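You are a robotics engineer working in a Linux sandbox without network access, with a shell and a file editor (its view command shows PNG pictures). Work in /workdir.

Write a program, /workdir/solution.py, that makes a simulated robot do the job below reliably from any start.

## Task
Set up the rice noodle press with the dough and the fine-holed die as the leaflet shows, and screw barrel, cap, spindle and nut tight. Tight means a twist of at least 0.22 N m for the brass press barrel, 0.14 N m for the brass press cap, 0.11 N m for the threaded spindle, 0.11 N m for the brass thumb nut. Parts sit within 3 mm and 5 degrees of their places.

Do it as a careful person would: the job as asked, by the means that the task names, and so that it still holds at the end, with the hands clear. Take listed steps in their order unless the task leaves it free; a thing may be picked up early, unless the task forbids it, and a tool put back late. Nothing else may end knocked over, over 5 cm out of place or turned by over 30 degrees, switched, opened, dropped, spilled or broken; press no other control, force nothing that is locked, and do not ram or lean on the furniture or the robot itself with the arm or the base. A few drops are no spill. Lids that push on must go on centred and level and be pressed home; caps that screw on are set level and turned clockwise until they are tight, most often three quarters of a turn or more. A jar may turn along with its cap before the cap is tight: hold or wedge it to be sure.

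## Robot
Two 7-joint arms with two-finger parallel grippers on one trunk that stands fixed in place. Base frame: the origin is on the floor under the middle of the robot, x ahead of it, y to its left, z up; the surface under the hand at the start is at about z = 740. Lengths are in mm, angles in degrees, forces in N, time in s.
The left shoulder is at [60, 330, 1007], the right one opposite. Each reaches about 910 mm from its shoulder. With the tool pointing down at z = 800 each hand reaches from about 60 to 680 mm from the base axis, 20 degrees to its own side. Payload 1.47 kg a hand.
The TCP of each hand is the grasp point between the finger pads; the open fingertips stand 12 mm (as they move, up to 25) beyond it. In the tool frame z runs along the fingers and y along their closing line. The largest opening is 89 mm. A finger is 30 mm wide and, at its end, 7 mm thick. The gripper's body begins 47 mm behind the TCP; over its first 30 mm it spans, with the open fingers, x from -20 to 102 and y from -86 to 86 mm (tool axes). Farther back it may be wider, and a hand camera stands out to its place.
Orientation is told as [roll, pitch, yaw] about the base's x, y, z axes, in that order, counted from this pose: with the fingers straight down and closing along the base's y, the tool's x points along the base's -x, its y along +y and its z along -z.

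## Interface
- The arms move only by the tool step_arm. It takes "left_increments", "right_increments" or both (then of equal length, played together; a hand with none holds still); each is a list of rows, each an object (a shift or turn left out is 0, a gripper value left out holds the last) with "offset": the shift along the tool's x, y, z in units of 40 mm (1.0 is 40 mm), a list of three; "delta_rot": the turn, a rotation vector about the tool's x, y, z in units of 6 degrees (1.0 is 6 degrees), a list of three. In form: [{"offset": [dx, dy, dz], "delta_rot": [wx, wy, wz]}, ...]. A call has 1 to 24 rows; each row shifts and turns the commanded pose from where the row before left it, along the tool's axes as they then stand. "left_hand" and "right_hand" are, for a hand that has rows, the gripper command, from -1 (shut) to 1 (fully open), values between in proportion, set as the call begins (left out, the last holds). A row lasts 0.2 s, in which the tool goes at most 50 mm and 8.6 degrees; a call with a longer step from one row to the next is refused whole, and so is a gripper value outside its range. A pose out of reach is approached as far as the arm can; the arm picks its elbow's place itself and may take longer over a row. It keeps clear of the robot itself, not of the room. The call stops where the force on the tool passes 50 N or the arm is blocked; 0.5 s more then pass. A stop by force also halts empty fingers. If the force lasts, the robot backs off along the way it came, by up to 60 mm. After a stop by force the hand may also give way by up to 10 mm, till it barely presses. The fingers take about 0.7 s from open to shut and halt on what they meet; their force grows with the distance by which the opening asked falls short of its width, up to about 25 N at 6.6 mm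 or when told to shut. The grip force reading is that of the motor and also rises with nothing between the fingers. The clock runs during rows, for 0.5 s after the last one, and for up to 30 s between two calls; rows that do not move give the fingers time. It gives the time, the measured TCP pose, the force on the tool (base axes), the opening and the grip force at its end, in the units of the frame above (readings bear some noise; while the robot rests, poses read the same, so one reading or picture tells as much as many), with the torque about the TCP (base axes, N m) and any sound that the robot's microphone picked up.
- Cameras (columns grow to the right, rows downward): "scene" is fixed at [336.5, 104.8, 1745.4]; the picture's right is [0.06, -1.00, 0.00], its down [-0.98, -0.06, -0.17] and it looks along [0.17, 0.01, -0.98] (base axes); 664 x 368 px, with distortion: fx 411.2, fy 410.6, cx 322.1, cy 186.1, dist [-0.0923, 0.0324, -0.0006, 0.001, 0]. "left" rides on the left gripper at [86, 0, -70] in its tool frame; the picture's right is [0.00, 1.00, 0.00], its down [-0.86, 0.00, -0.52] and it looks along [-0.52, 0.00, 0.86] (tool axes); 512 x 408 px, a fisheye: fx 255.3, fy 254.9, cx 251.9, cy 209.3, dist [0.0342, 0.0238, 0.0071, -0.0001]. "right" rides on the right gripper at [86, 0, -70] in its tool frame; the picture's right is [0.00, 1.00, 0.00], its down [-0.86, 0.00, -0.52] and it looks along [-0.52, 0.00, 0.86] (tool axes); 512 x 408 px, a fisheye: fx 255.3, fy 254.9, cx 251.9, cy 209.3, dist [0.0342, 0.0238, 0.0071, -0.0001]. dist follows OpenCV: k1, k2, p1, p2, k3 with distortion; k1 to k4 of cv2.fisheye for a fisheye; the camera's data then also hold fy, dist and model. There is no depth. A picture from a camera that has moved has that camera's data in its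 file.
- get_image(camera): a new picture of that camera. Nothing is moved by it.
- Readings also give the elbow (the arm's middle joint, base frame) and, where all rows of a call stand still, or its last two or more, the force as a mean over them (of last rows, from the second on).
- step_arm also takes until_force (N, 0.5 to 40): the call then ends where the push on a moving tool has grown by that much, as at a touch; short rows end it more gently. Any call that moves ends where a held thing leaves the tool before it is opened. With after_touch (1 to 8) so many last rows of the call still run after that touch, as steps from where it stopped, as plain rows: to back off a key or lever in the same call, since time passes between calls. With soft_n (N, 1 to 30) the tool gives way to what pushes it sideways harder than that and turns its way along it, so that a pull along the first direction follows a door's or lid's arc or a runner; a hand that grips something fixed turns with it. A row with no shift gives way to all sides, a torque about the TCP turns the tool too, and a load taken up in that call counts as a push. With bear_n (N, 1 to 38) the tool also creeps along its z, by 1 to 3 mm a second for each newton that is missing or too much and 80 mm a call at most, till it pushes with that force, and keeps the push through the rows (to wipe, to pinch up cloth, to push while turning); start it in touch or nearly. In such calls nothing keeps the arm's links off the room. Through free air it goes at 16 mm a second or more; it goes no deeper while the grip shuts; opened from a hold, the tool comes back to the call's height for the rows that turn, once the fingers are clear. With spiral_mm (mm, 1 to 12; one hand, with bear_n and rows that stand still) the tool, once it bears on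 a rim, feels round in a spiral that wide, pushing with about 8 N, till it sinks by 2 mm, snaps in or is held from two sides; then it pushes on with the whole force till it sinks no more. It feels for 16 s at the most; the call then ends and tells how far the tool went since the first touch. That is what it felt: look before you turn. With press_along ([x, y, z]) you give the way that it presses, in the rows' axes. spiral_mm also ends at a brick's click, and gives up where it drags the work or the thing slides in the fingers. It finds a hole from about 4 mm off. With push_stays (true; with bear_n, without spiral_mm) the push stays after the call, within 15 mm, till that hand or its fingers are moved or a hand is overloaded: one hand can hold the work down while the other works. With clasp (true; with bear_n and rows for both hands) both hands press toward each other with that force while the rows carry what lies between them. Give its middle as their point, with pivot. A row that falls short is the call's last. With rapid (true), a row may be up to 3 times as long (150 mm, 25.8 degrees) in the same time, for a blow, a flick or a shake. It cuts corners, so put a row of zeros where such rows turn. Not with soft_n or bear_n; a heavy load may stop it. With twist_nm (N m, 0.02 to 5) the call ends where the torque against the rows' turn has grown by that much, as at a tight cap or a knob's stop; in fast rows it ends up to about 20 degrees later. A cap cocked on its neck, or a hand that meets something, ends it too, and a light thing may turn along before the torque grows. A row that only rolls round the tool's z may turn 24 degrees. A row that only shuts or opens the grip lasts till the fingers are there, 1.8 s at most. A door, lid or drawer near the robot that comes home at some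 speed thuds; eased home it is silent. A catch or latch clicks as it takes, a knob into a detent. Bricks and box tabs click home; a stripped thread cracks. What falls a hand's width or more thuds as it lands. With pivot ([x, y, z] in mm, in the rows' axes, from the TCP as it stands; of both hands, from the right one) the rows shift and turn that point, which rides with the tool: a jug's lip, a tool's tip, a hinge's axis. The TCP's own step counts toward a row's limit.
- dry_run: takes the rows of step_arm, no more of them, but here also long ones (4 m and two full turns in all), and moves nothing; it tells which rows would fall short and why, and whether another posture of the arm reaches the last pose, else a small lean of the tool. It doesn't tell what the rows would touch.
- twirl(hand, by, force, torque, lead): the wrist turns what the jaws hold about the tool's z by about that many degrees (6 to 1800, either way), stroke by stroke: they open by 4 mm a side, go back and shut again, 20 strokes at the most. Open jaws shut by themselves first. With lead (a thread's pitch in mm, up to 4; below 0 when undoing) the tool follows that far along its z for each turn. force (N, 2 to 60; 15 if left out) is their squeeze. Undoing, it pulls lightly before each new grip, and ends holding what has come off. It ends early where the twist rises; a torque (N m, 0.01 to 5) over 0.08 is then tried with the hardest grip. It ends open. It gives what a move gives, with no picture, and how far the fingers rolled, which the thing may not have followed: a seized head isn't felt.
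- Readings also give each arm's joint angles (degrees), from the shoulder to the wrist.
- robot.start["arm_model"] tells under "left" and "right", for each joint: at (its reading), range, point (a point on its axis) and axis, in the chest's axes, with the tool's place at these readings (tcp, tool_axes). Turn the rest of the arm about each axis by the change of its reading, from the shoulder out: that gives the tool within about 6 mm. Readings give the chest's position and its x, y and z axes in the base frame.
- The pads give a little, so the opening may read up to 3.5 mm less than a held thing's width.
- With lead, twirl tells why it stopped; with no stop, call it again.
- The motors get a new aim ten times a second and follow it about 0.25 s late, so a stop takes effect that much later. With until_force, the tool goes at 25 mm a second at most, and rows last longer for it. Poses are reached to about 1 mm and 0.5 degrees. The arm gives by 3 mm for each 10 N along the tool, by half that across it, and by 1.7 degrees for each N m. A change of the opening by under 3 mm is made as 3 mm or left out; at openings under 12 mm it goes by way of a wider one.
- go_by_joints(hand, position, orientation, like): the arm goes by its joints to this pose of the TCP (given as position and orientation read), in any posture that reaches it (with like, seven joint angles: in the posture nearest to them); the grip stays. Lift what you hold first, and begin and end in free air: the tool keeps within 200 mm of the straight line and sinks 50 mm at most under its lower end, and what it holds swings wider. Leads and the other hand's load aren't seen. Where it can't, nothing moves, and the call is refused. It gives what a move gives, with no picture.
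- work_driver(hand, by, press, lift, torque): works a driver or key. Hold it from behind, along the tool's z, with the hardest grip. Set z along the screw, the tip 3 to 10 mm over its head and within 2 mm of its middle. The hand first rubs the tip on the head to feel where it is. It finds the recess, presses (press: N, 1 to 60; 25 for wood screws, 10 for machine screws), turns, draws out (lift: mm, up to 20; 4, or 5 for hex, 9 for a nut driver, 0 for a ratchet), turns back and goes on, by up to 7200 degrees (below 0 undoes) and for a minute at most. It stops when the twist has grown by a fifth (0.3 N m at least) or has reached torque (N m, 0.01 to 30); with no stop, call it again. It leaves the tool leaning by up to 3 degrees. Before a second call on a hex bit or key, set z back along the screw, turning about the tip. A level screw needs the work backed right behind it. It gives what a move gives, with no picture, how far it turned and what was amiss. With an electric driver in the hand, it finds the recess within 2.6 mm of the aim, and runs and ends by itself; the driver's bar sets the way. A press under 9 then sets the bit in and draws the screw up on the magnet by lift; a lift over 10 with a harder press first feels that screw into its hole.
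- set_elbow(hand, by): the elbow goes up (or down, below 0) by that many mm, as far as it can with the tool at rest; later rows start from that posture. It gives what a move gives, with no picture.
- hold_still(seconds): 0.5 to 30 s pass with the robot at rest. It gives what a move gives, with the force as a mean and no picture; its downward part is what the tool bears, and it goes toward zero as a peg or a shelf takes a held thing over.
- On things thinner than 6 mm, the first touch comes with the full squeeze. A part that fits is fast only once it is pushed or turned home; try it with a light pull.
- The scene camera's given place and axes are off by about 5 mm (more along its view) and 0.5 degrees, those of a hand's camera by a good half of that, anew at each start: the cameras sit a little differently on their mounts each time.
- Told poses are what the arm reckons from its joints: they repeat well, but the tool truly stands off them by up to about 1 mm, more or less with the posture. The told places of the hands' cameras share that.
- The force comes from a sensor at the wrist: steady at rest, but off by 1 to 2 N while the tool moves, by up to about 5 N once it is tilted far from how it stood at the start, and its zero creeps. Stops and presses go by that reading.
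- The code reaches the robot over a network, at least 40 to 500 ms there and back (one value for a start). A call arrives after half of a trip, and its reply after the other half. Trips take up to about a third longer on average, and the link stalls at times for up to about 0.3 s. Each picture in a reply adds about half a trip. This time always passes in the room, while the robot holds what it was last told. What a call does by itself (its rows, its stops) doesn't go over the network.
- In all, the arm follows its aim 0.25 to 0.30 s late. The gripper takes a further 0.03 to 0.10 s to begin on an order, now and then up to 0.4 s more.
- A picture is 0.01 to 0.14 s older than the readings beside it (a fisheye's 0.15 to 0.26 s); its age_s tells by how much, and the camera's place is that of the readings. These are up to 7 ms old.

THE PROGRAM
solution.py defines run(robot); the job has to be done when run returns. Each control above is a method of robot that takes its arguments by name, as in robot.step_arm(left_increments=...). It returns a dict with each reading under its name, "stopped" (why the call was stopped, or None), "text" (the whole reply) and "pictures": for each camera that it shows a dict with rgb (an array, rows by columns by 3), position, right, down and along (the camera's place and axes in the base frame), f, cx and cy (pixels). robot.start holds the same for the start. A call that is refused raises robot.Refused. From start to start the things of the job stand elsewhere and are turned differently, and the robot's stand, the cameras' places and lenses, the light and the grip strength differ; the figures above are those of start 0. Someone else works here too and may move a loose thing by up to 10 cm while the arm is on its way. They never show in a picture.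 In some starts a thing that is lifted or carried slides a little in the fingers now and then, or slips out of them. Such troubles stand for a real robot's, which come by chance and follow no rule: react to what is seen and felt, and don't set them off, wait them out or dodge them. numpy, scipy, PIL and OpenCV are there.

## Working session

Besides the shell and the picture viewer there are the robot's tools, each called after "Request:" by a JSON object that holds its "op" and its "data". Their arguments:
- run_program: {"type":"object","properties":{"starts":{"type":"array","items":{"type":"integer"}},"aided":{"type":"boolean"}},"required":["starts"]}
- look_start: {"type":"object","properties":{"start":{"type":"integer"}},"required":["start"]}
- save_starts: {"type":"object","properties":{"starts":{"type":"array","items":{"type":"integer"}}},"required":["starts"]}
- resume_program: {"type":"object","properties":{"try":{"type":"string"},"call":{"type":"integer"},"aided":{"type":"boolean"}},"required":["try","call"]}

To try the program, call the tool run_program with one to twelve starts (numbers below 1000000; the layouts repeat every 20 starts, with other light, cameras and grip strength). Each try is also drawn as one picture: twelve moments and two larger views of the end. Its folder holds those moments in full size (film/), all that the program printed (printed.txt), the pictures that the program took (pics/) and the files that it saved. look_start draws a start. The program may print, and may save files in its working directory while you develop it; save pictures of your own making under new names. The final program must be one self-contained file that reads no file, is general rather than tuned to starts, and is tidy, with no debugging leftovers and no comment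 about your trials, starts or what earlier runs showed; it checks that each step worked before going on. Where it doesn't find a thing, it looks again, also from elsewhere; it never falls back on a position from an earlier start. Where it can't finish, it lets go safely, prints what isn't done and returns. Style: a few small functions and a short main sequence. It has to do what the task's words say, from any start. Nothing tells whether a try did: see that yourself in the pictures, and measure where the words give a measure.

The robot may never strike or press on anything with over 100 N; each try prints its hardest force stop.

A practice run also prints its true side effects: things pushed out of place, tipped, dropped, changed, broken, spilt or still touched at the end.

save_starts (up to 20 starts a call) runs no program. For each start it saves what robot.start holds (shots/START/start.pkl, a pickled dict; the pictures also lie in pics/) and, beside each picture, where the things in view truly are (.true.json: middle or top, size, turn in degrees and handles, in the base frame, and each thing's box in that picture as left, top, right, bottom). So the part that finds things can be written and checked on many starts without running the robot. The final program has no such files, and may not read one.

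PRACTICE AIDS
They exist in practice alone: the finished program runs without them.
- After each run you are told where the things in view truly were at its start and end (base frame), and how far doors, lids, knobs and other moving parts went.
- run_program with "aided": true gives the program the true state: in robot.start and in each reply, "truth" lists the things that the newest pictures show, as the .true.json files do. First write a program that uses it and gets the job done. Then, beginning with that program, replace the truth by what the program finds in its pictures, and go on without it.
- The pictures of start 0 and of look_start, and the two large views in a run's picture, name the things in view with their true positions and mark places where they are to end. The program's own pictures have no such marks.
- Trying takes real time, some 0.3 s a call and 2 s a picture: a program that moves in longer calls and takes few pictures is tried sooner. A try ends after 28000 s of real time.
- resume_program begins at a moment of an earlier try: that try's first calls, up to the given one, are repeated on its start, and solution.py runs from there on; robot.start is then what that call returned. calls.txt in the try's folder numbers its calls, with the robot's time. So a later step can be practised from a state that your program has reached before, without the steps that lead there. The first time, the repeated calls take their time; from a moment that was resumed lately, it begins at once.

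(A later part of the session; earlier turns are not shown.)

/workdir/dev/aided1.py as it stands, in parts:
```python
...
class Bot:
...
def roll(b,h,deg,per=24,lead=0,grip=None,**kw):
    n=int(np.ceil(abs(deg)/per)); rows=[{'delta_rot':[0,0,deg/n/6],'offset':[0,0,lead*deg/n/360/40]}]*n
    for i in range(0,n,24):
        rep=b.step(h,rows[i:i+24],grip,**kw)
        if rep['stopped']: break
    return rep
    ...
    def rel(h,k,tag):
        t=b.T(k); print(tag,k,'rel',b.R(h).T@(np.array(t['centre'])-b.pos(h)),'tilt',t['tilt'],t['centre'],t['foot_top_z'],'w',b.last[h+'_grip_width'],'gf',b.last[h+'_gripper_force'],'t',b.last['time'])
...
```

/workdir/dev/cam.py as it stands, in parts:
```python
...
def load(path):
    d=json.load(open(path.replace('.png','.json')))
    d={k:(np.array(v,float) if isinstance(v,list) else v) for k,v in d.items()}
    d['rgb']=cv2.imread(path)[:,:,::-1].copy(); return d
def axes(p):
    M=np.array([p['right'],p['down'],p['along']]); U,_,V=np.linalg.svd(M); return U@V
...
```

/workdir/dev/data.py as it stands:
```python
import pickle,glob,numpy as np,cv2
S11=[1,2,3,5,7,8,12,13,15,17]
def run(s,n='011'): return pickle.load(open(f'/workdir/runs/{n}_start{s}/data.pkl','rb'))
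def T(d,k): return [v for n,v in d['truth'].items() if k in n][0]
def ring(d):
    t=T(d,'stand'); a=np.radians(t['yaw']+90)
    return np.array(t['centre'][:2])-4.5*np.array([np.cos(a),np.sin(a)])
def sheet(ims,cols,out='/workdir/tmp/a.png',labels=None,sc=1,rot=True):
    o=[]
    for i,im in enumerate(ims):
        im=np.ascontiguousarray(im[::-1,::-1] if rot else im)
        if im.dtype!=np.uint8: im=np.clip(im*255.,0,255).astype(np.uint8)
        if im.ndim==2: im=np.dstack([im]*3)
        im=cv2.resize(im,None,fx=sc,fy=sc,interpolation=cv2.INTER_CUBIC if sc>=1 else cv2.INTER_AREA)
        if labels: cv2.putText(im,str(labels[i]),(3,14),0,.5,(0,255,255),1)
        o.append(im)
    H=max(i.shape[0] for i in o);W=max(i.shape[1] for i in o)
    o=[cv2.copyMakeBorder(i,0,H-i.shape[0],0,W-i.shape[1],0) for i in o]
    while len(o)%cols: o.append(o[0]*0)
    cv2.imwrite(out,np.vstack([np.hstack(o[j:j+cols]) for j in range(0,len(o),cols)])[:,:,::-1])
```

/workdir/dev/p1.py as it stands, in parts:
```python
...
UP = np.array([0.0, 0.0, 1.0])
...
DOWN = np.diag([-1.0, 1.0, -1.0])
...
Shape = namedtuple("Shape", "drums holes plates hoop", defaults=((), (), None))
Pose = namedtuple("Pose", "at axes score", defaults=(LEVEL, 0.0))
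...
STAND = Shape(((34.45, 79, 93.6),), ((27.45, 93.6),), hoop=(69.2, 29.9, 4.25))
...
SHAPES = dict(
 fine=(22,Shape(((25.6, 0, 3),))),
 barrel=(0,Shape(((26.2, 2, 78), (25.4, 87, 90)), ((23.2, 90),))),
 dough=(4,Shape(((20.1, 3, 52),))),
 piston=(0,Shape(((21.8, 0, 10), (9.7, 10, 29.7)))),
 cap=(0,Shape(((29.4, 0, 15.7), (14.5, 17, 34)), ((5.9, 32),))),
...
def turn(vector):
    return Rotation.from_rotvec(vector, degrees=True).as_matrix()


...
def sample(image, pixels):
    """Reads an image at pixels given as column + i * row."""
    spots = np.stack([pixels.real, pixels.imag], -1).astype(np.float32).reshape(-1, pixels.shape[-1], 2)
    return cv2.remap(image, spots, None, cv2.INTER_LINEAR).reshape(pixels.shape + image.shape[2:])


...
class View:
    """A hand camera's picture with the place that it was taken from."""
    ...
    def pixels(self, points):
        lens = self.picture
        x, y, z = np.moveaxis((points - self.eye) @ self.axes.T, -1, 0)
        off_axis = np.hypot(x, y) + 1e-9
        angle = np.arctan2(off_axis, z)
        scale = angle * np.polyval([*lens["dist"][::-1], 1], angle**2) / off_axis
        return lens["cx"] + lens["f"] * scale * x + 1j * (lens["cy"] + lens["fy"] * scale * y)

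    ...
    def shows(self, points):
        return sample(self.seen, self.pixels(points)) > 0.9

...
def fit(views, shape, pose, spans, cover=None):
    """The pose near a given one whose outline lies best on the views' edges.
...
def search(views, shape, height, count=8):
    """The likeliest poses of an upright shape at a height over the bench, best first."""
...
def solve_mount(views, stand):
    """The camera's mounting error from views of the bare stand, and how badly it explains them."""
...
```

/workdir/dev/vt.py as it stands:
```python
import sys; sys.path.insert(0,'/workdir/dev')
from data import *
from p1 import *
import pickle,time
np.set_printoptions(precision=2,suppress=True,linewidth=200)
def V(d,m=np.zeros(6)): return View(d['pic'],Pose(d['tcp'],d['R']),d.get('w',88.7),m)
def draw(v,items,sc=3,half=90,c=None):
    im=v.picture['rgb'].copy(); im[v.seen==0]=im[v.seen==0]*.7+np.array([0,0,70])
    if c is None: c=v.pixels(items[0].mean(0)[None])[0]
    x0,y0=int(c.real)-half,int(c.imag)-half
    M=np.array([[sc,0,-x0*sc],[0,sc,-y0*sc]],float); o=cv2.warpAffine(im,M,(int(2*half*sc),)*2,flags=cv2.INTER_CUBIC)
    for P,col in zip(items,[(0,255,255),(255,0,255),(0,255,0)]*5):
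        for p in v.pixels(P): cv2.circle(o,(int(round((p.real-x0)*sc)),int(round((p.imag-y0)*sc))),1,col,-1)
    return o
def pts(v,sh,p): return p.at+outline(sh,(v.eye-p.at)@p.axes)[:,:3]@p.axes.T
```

View /workdir/tmp/a.png

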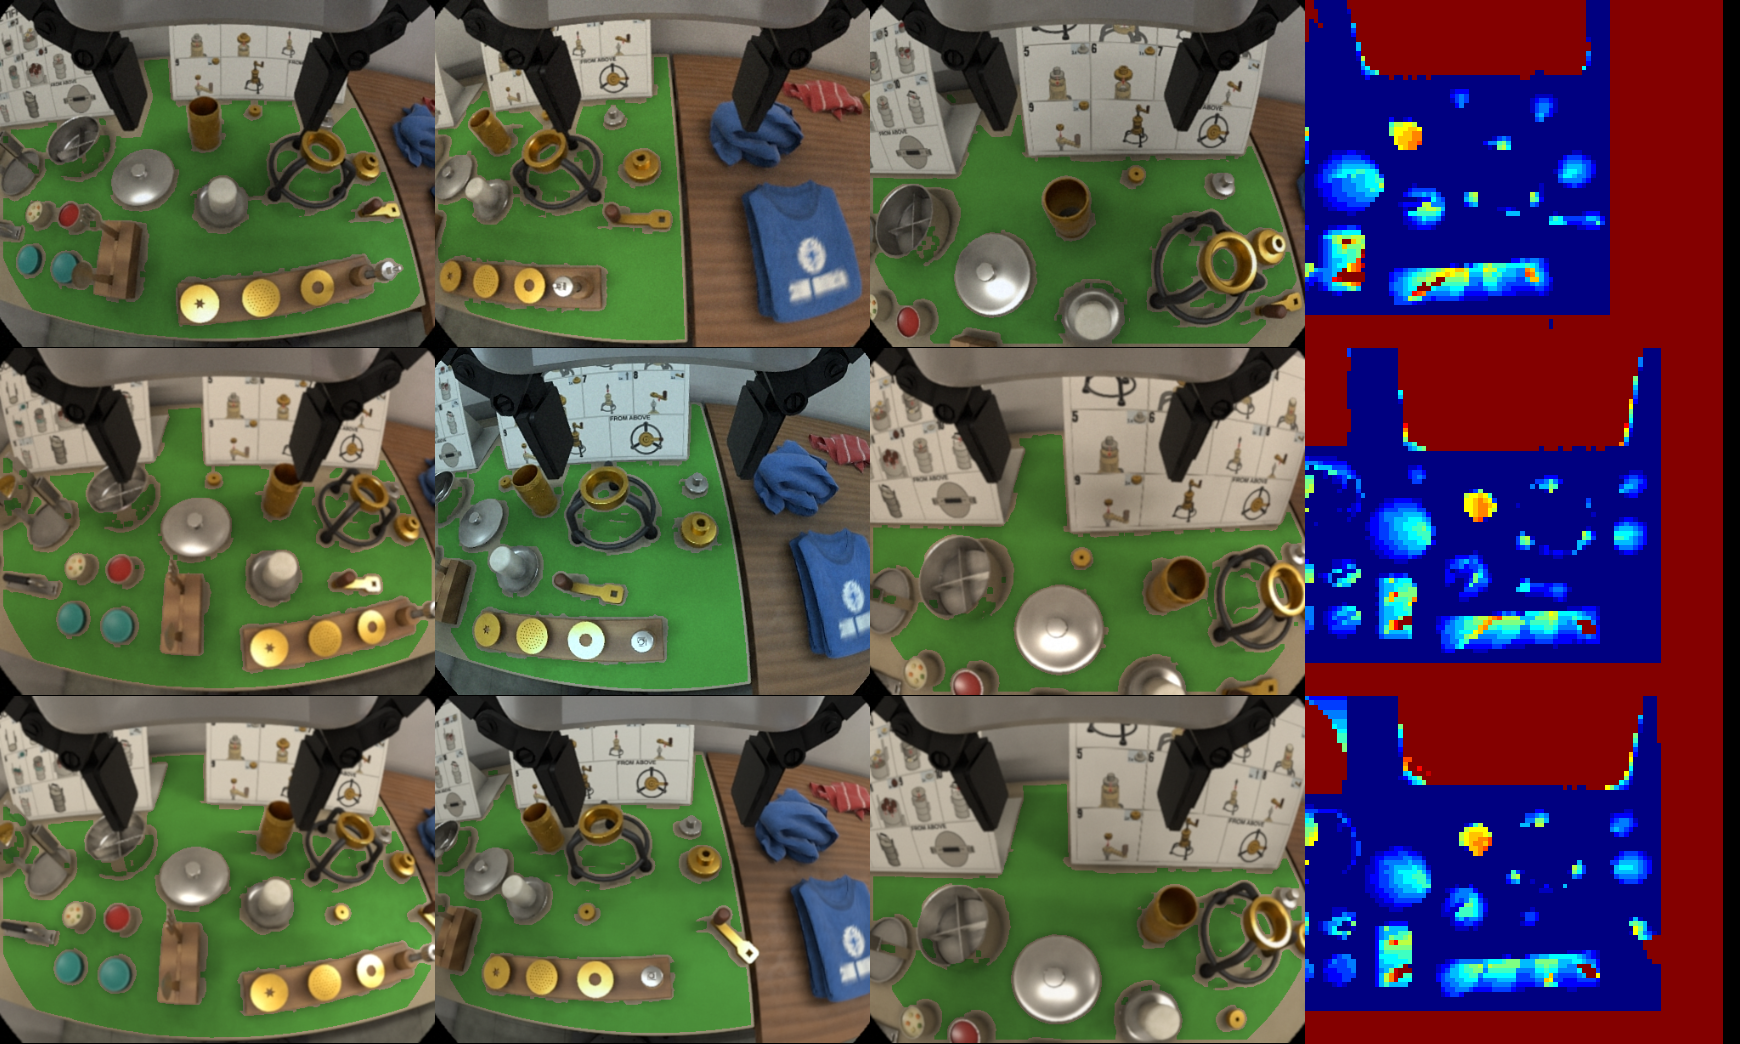

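```bash
cd /workdir && cat > tmp/t11.py <<'E'
import sys; sys.path.insert(0,'/workdir/dev')
from vt import *
import json,glob,copy
out=[]
for s in range(20):
    t=json.load(open(glob.glob(f'shots/{s}/pics/*scene.true.json')[0])); t=t['things'] if isinstance(t,dict) else t
    c=ring(dict(truth={x['name']:x for x in t})); r=min(np.hypot(c[0]-60,c[1]-y) for y in(330,-330)); out.append(round(np.hypot(r-76.3,1045+246.6-1007)))
print('stretch at 1045',out)
M=pickle.load(open('tmp/mounts6.pkl','rb')); MM=pickle.load(open('tmp/mountsall.pkl','rb'))
def specks(view,pose):
    x,y=np.mgrid[-24:24:.5,-24:24:.5]
    face=sample(view.rgb[...,1],view.pixels(pose.at+np.dstack([x,y,0*x+3])))
    dips=cv2.GaussianBlur(face,(0,0),1)/cv2.GaussianBlur(face+.01,(0,0),4)
    return int(((dips==cv2.erode(dips,np.ones((9,9))))&(dips<.95)&(abs(np.hypot(x,y)-17)<4.5)).sum())
SEAT=dict(barrel=83,cap=161,spindle=168)
def stack(ks):
    dr=[];ho=[]
    for k in ks:
        sh,z=(STAND,0) if k=='stand' else (SHAPES[k][1],SEAT[k]); dr+=[(r,a+z,b+z) for r,a,b in sh.drums]; ho+=[(r,a+z) for r,a in sh.holes]
    return Shape(dr,ho,hoop=STAND.hoop if 'stand' in ks else None)
ST=dict(fine=1,barrel=1,dough=2,piston=2,cap=2,spindle=3,crank=4,nut=4); ALL=['stand','barrel','cap','spindle']
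import collections; L=collections.defaultdict(list)
for s in S11:
    D=run(s); sv=[V(d,MM[s,d['hand']]) for d in D[:4]]
    c=sorted(search(sv,SHAPES['fine'][1],22)[:3],key=lambda p:p.at[1]); d=[d for d in D if d['tag']=='hover fine'][0]
    print(s,[max(specks(v,p) for v in sv if v.shows(p.at[None])) for p in c],specks(V(d,MM[s,d['hand']]),c[1]),end=' | ')
    for k,(z,sh) in SHAPES.items():
        g=[d for d in D if d['tag']=='gripped '+k and (s,d['hand']) in M]; a=[d for d in D if d['tag']=='above '+k]
        if not g or a[0]['w']<5: continue
        g,a=g[0],a[0]; m=MM[s,g['hand']]; v=V(g,m); A=g['R']@DOWN
        if k=='crank' and A[:,0]@turn(T(g,k)['yaw']*UP)[:,0]<0: A=A@turn(180*UP)
        p=fit([v],sh,Pose(np.r_[g['tcp'][:2],740+z],A),(3,2,0,0,0,0)); rel=g['R'].T@(p.at-g['tcp'])
        v=V(a,m); p0=Pose(a['tcp']+a['R']@rel,a['R']@g['R'].T@A); p1=fit([v],sh,p0,(6,0,6,0,8,0)); s0=fit([v],sh,p0,(.3,0,0,0,0,0)).score
        P=pts(v,sh,p0); P=np.r_[P,np.c_[P[:,:2],0*P[:,2]+p0.at[2]]]; sp=v.pixels(P); mk=np.ones(v.seen.shape,np.uint8); cv2.fillConvexPoly(mk,cv2.convexHull(np.int32([sp.real,sp.imag]).T),0); v.seen*=cv2.erode(mk,np.ones((7,7)))
        c0=np.r_[ring(a),740]; q=fit([v],stack(ALL[:ST[k]]),Pose(c0),(5,5,0,0,0,0)); q2=fit([v],stack(ALL[min(ST[k]-1,2):ST[k]])._replace(hoop=None),q,(1.5,1.5,0,0,0,0))
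        L[k].append(np.r_[rel[1],(A.T@g['R']@a['R'].T@(p1.at-p0.at))[[0,2]],Rotation.from_matrix(p0.axes.T@p1.axes).as_rotvec(degrees=True)[1],p.score,s0/p1.score,q.score,q2.score,(a['R'].T@(q2.at-q.at))[:2]])
print('\n y, dx,dz,tilt, score, ratio, press score, top score, top-all')
for k in L: print(k,len(L[k]),'\n  ',np.mean(L[k],0),'\n  ',np.std(L[k],0),np.min(L[k],0)[4:8])
E
python3 tmp/t11.py
```

```text
stretch at 1045 [605, 563, 602, 559, 538, 571, 616, 593, 574, 576, 640, 514, 595, 544, 630, 615, 539, 621, 560, 636]
1 [1, 42, 0] 42 | 2 [0, 41, 0] 42 | 3 [0, 41, 1] 42 | 5 [0, 40, 0] 36 | 7 [0, 30, 0] 42 | 8 [0, 42, 0] 39 | 12 [0, 35, 0] 36 | 13 [0, 42, 0] 42 | 15 [0, 33, 0] 42 | 17 [0, 40, 0] 36 | 
 y, dx,dz,tilt, score, ratio, press score, top score, top-all
fine 10 
   [-0.    2.28 -2.64 -3.4   0.58  0.94  0.55  0.51 -0.11 -0.01] 
   [0.81 1.63 1.85 1.97 0.02 0.03 0.04 0.03 0.32 0.16] [0.54 0.9  0.49 0.46]
barrel 7 
   [ 0.16  1.32 -0.3  -0.29  0.51  0.9   0.61  0.59  0.01  0.03] 
   [0.58 2.01 0.67 0.8  0.01 0.06 0.02 0.02 0.05 0.08] [0.48 0.81 0.58 0.55]
dough 8 
   [ 0.78 -0.25 -0.36  0.45  0.31  0.94  0.57  0.5  -0.22  0.02] 
   [1.52 0.86 0.66 2.88 0.02 0.04 0.02 0.01 0.09 0.11] [0.28 0.88 0.55 0.49]
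spindle 8 
   [-0.11 -3.1  -2.02  3.65  0.35  0.86  0.57  0.51 -0.19  0.06] 
   [0.71 3.15 1.79 2.44 0.02 0.11 0.02 0.02 0.2  0.15] [0.32 0.6  0.55 0.49]
crank 8 
   [-0.09 -0.39 -1.95 -0.54  0.7   0.95  0.48  0.39 -0.07  0.1 ] 
   [0.71 3.84 2.95 2.94 0.09 0.1  0.11 0.12 0.12 0.19] [0.48 0.68 0.19 0.07]
nut 6 
   [ 0.38  6.02 -4.98 -3.62  0.52  0.83  0.47  0.39 -0.12  0.04] 
   [0.76 1.88 1.61 1.37 0.08 0.06 0.06 0.07 0.13 0.13] [0.42 0.78 0.33 0.23]
piston 3 
   [-0.64  0.43 -0.69  1.    0.35  0.99  0.6   0.56 -0.18  0.04] 
   [0.85 0.2  0.35 0.94 0.02 0.02 0.01 0.01 0.02 0.1 ] [0.33 0.97 0.59 0.55]
cap 4 
   [-0.15  1.11 -0.79  0.98  0.51  0.89  0.57  0.44 -0.58  0.06] 
   [0.41 2.64 1.44 1.72 0.05 0.03 0.03 0.01 0.2  0.08] [0.43 0.86 0.52 0.42]
```

```bash
cd /workdir && cat > tmp/t12.py <<'E'
import sys; sys.path.insert(0,'/workdir/dev')
from vt import *
M=pickle.load(open('tmp/mounts6.pkl','rb')); MM=pickle.load(open('tmp/mountsall.pkl','rb'))
ims=[]
for (s,h),m in M.items():
    D=run(s); ys=[];fy=[];tr=[]
    for k,(z,sh) in SHAPES.items():
        g=[d for d in D if d['tag']=='gripped '+k and d['hand']==h]; a=[d for d in D if d['tag']=='above '+k]
        if not g or a[0]['w']<5 or k=='dough': continue
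        g,a=g[0],a[0]; A=a['R']@DOWN
        if k=='crank' and A[:,0]@turn(T(a,k)['yaw']*UP)[:,0]<0: A=A@turn(180*UP)
        o=[]
        for d in (g,a):
            v=V(d,m); A2=d['R']@a['R'].T@A
            p=fit([v],sh,Pose(d['tcp']+(740+z-g['tcp'][2])*UP,A2),(3,2,0,0,0,0)); o.append((d['R'].T@(p.at-d['tcp']))[1])
        ys.append('%s %.1f/%.1f'%(k[:3],*o))
    for d in [d for d in D if d['hand']==h and d['tag'] in('cal','square')]:
        v=V(d,m); y,z=np.meshgrid(np.arange(35,65,.1),np.arange(-25,8,.5))
        L,R=[np.log(sample(v.rgb[...,1],v.pixels(d['tcp']+np.dstack([0*y+15,sg*y,z])@d['R'].T))+.3) for sg in(1,-1)]
        L,R=[np.maximum(np.diff(i,axis=1),0) for i in (L,R)]
        fy.append((np.argmax([(np.roll(R,i,1)*L).sum() for i in range(-40,41)])-40)*.05)
    print(s,h,*ys,'fingers',np.array(fy))
    if len(ims)<3:
        y,z=np.meshgrid(np.arange(-70,70,.1),np.arange(20,-20,-.1)); im=sample(v.picture['rgb'],v.pixels(d['tcp']+np.dstack([0*y+15,y,z])@d['R'].T)); im=(255*(im/255.)**.6).astype(np.uint8); im[::50,::4]=(0,255,0); im[::4,::50]=(0,255,0); ims.append(im)
sheet(ims,1)
E
python3 tmp/t12.py
```

```text
1 left fin 1.3/1.2 bar 0.9/0.8 spi 0.6/1.5 cra -0.5/-0.6 nut 0.8/1.6 fingers [ 0.4   0.1   0.1   1.55  1.3   0.2   0.45 -0.25  1.6 ]
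2 left fin 0.7/1.2 bar 0.0/0.1 spi 0.5/-0.3 cra -0.5/-0.1 nut 0.9/0.2 fingers [ 0.95  0.85 -0.4   0.05  0.15 -0.55  0.8  -0.45 -0.1 ]
3 left fin 0.2/-0.2 bar 0.5/1.0 spi -0.6/0.3 cra -0.7/-0.4 nut 0.5/0.3 fingers [-0.15 -0.3  -0.5   0.85  0.35 -0.25 -0.5  -0.5   0.35]
5 right fin 0.7/1.1 bar 0.4/1.1 pis -0.5/-0.5 cap -0.0/1.0 spi 1.2/1.1 cra -0.5/0.9 nut 1.5/0.9 fingers [ 1.05  1.1  -0.75  0.3   0.65 -0.85 -0.05 -0.35  1.2 ]
7 left fin -0.1/0.3 bar -0.7/-0.3 cap 0.2/-0.2 spi 0.3/-0.3 cra -0.4/-0.7 nut -0.2/-0.5 fingers [ 0.2   0.45  0.25 -0.5  -0.55  0.3   0.65  0.2  -0.6 ]
8 left fin -0.6/-0.3 bar 1.0/-0.0 spi -1.0/-0.2 cra 1.1/0.8 nut -1.0/0.6 fingers [-0.8  -0.55  0.45  0.3   0.3   0.75 -0.95  0.1   0.65]
12 left fin -1.4/-1.1 fingers [-1.25 -1.05  0.85  0.1   0.    1.15]
13 right fin -1.3/-1.1 bar -0.5/-0.9 pis 0.5/0.9 cap 0.2/-1.0 spi -0.6/-0.9 cra 0.2/0.1 fingers [-1.4  -1.15  0.2  -0.3  -0.45  1.05  0.25 -0.1  -1.6 ]
15 right fin 0.8/0.8 pis -1.7/-1.1 cap -0.7/0.7 spi -0.8/-0.4 cra 1.1/0.9 fingers [ 0.9   1.1   0.35 -0.55 -0.35  0.05 -0.95  0.95  0.1 ]
17 right fin 0.3/0.6 fingers [ 0.65  0.75 -0.65  0.05 -0.05 -0.85]
```

View /workdir/tmp/a.png

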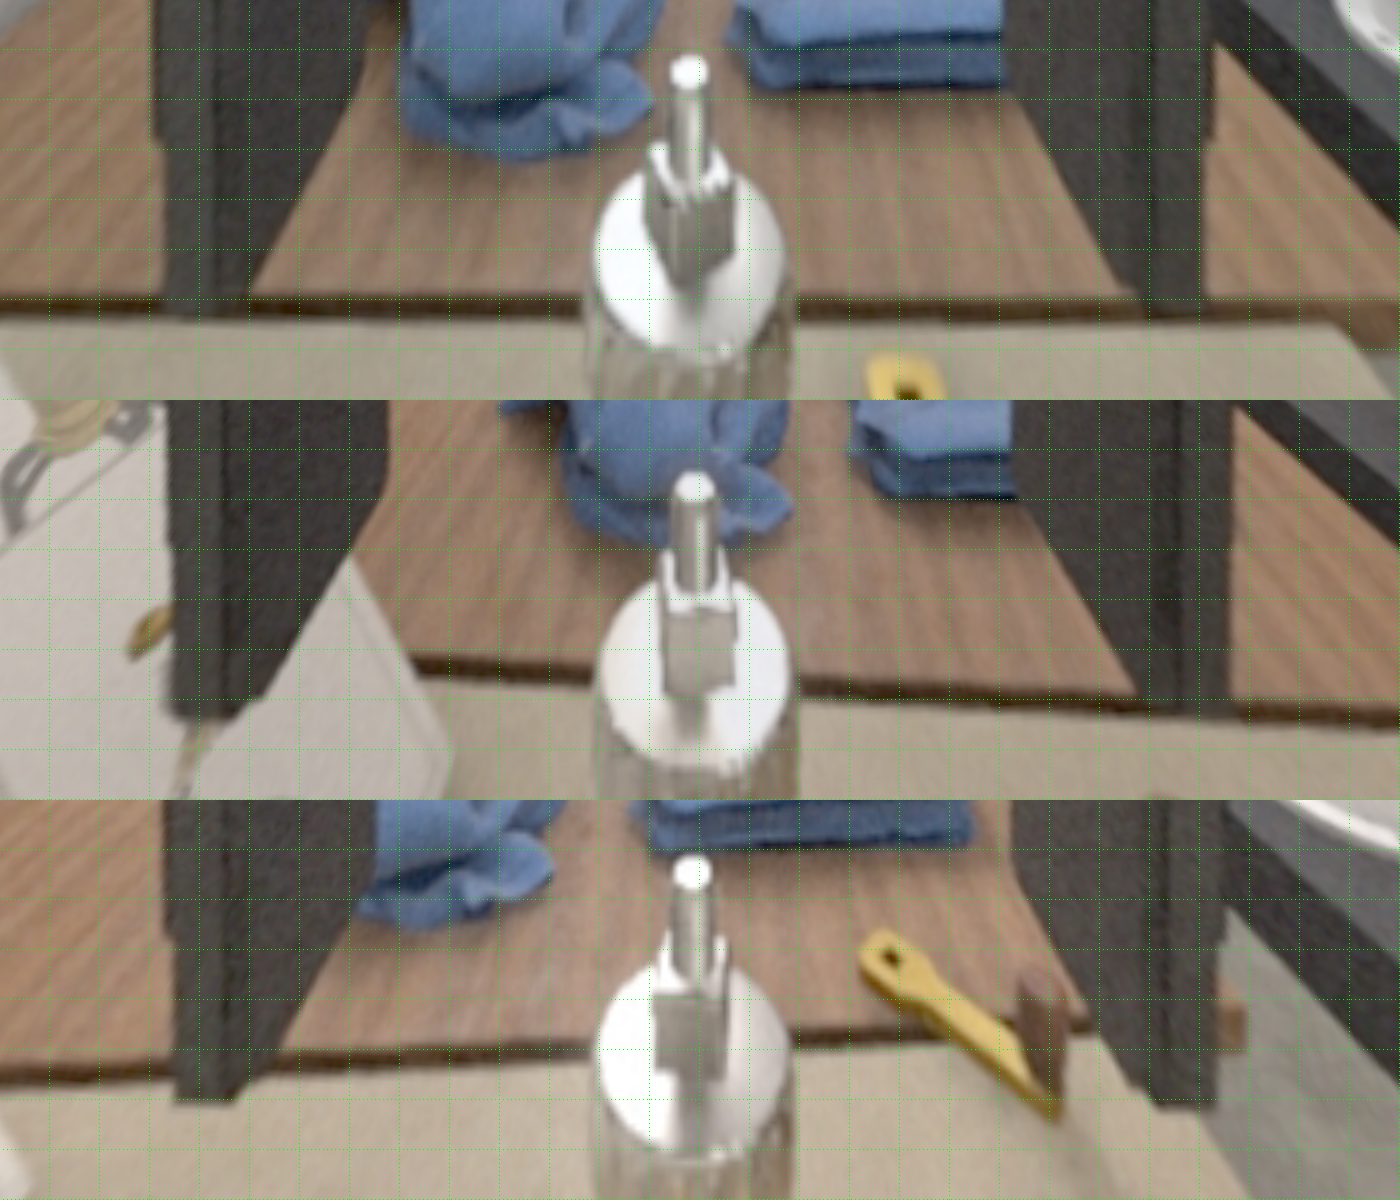

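```bash
cd /workdir && cat > tmp/t13.py <<'E'
import sys; sys.path.insert(0,'/workdir/dev')
from vt import *
for s in (13,7):
  for d in run(s)[:13]:
    p=d['pic']; A=np.array([p['right'],p['down'],p['along']])@d['R']
    print(s,d['tag'],d['hand'],d['R'].T@(p['position']-d['tcp']),p['position']-d['tcp']-d['R']@[86,0,-70],(A[2]*1000).round(),(A[0]*1000).round())
E
python3 tmp/t13.py
```

```text
13 survey left [ 85.6   -0.55 -68.9 ] [ 0.4  -0.55 -1.1 ] [-518.   -1.  855.] [  -2. 1000.    0.]
13 survey right [ 87.18  -0.73 -70.25] [-1.18 -0.73  0.25] [-518.   -0.  855.] [  -1. 1000.   -0.]
13 survey left [ 85.6  -0.5 -69.3] [ 0.4 -0.5 -0.7] [-518.   -1.  855.] [  -1. 1000.    0.]
13 survey right [ 86.92  -0.73 -70.05] [-0.93 -0.72  0.05] [-518.    1.  855.] [  -0. 1000.   -1.]
13 cal right [ 85.61  -1.08 -70.05] [-0.44 -1.07  0.05] [-517.    1.  856.] [  -0. 1000.   -2.]
13 cal right [ 86.07  -0.69 -70.1 ] [-0.52 -0.46  0.1 ] [-518.    0.  856.] [  -2. 1000.   -1.]
13 cal right [ 85.59   0.54 -70.05] [-0.28 -0.62  0.05] [-516.   -1.  856.] [  -0. 1000.    1.]
13 cal right [ 87.13   0.16 -70.15] [-0.68 -0.91  0.15] [-517.   -2.  856.] [  -1. 1000.    1.]
13 cal right [ 87.04  -0.22 -69.79] [-0.49 -0.95 -0.2 ] [-518.    0.  856.] [  -0. 1000.   -1.]
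13 cal right [ 85.96   1.18 -69.7 ] [-0.18 -1.17 -0.3 ] [-516.   -1.  856.] [  -0. 1000.    1.]
13 hover fine right [ 86.61  -1.14 -69.8 ] [-1.04 -0.76 -0.2 ] [-518.   -0.  856.] [  -1. 1000.   -0.]
13 gripped fine right [ 86.38  -1.04 -70.  ] [-0.8  -0.77  0.  ] [-518.    1.  856.] [  -1. 1000.   -2.]
13 lifted fine right [ 86.52  -0.99 -69.7 ] [-0.9  -0.67 -0.3 ] [-518.    1.  856.] [  -1. 1000.   -2.]
7 survey left [ 86.82   0.1  -69.35] [-0.82  0.1  -0.65] [-518.   -1.  855.] [  -1. 1000.    0.]
7 survey right [ 86.2   0.7 -69.9] [-0.2  0.7 -0.1] [-518.   -0.  855.] [  -1. 1000.    0.]
7 survey left [ 86.76   0.35 -69.2 ] [-0.76  0.35 -0.8 ] [-519.   -1.  855.] [  -1. 1000.    0.]
7 survey right [ 85.9   0.5 -70.5] [0.1 0.5 0.5] [-518.   -1.  856.] [  -1. 1000.    0.]
7 cal left [ 86.86   0.27 -69.35] [-0.9   0.13 -0.65] [-518.   -1.  856.] [  -1. 1000.    1.]
7 cal left [ 86.82   0.35 -69.3 ] [-0.86  0.24 -0.7 ] [-518.    0.  856.] [  -0. 1000.   -1.]
7 cal left [ 85.61   0.44 -69.45] [-0.59  0.08 -0.55] [-516.   -2.  857.] [  -1. 1000.    1.]
7 cal left [ 86.18  -0.36 -69.2 ] [-0.24  0.32 -0.8 ] [-517.   -1.  856.] [  -1. 1000.    0.]
7 cal left [ 86.35  -0.59 -69.05] [-0.39  0.57 -0.95] [-517.    1.  856.] [  -1. 1000.   -1.]
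7 cal left [ 85.64   0.39 -69.25] [-0.53  0.05 -0.75] [-516.   -1.  856.] [  -1. 1000.    1.]
7 hover fine left [ 86.93   0.32 -68.99] [-0.94  0.33 -1.  ] [-519.   -0.  855.] [  -1. 1000.    0.]
7 gripped fine left [ 86.69   0.24 -69.05] [-0.68  0.25 -0.95] [-518.   -1.  855.] [  -1. 1000.    1.]
7 lifted fine left [ 86.59   0.54 -69.25] [-0.58  0.55 -0.75] [-519.   -1.  855.] [  -1. 1000.    1.]
```

```bash
cd /workdir && cat > tmp/t14.py <<'E'
import sys; sys.path.insert(0,'/workdir/dev')
from vt import *
A0=np.array([[0,1,0],[-.8556,0,-.5177],[-.5177,0,.8556]])
def V2(d,mode,m=np.zeros(6)):
    p=dict(d['pic']); R=d['R']
    if mode==2: U,_,W=np.linalg.svd(np.array([p['right'],p['down'],p['along']]).T@A0); R=U@W
    if mode: p['position']=d['tcp']+R@[86,0,-70]; p['right'],p['down'],p['along']=A0@R.T
    v=View(p,Pose(d['tcp'],R),d.get('w',88.7),m); v.R=R; return v
for mode in (0,1,2):
  E=[];FY=[];SQ=[];Y=[]
  for s in S11:
    D=run(s); cal=[d for d in D if d['tag']=='cal']; h=cal[0]['hand']
    g,e=solve_mount([V2(d,mode) for d in cal],np.r_[ring(D[0]),740]); E.append(e); m=g[:6]
    ds=[d for d in D if d['hand']==h and d['tag']=='square']
    if ds: SQ.append(np.std([fit([V2(d,mode,m)],Shape([(12,62,76),(2.8,86,97),(29.4,-7,8.7),(14.5,10,27)]),Pose(np.r_[ring(d),907.7]),(3,3,0,0,0,0)).at[:2] for d in ds],0).mean())
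    y=[]
    for k in('barrel','crank','nut','cap'):
        z,sh=SHAPES[k]; g=[d for d in D if d['tag']=='gripped '+k and d['hand']==h]; a=[d for d in D if d['tag']=='above '+k]
        if not g or a[0]['w']<5: continue
        g,a=g[0],a[0]; A=a['R']@DOWN
        if k=='crank' and A[:,0]@turn(T(a,k)['yaw']*UP)[:,0]<0: A=A@turn(180*UP)
        v=V2(a,mode,m); p=fit([v],sh,Pose(a['tcp']+(740+z-g['tcp'][2])*UP,A),(3,2,0,0,0,0)); y.append((v.R.T@(p.at-a['tcp']))[1])
    Y.append(np.round(y,1))
  print(mode,np.array(E),'\n',np.array(SQ),'\n',*Y)
E
python3 tmp/t14.py
```

```text
0 [0.16 0.27 0.19 0.27 0.35 0.24 0.25 0.25 0.3  0.27] 
 [0.25 0.24 0.08 0.12 0.57 0.1  0.29 0.24] 
 [ 0.7 -0.8  1.4] [ 0.1 -0.1  0.2] [ 1.2 -0.2  0.4] [0.8 0.6 0.6 0.7] [-0.1 -0.6 -0.2 -0. ] [-0.1  0.6  0.5] [] [-1.  0. -1.] [0.9 0.7] []
1 [0.14 0.24 0.29 0.3  0.36 0.22 0.25 0.3  0.21 0.27] 
 [0.18 0.18 0.23 0.21 0.46 0.23 0.21 0.16] 
 [0.3 0.2 0.4] [-0.1 -0.1  0.1] [0.3 0.2 0.1] [-0.3 -0.3 -0.2 -0.2] [0.2 0.2 0.1 0.2] [-0.1  0.  -0.3] [] [-0.1 -0.2 -0.1] [0.2 0.1] []
2 [0.15 0.23 0.29 0.25 0.3  0.24 0.27 0.29 0.33 0.27] 
 [0.2  0.14 0.23 0.2  0.52 0.19 0.22 0.16] 
 [0.2 0.3 0.4] [ 0.  -0.1  0.2] [0.3 0.3 0. ] [-0.2 -0.3 -0.2 -0.3] [0.2 0.2 0.  0.1] [-0.1 -0.1 -0.3] [] [-0.  -0.1 -0.1] [0.3 0. ] []
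```

```bash
cd /workdir && cat > tmp/t15.py <<'E'
import sys,re; sys.path.insert(0,'/workdir/dev')
from vt import *
for k in('barrel','cap','spindle','nut','crank'):
    o=[]
    for s in S11:
        g=[d for d in run(s) if d['tag']=='gripped '+k]; txt=open(f'runs/011_start{s}/printed.txt').read()
        m=re.search(('touch '+k if k!='crank' else 'crank down')+r' t \S+ \w+ \[\S+ \S+ (\S+)\]',txt)
        if m: o.append(float(m[1])-g[0]['tcp'][2]+SHAPES[k][0])
    print(k,np.array(o))
E
python3 tmp/t15.py; cat runs/011_*/printed.txt | grep '!!' | sed 's/[0-9.]\+/N/g' | cut -c1-330 | sort | uniq -c | sort -rn | head -20; grep -h "^spiral" runs/011_*/printed.txt | cut -c1-250
```

```text
barrel [89.  89.1 89.1 88.9 88.8 89.2 89.2 89.4 88.9]
cap [167.4 167.4 167.5 167.5 167.1 167.3 167.7 167.5]
spindle [186.3 186.3 193.  186.9 186.7 186.2 186.3 192.8]
nut [264.  260.6 263.6 260.8 260.7 260.7 260.3 260.9]
crank [253.  244.4 244.4 244.9 244.3 244.4 244.5 244.3]
      1    !! ['the left tool went since the first touch: [-N, N, -N]']
      1    !! ['right hand out of reach, approached as far as the arm can: row N (row N: joint N at its end (N is at the shoulder); short by N mm and N degrees)']
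spiral t 381.3 left [525.3, 16.3, 1010.4] [0.0, 0.2, 117.0] F [-0.1, 0.5, 0.4] T [-0.06, -0.02, 0.01] w 24.1 gf 26.8 j7 -32.3 stop stopped in row 3 (left hand): it sank and bears again, or is held from 
```

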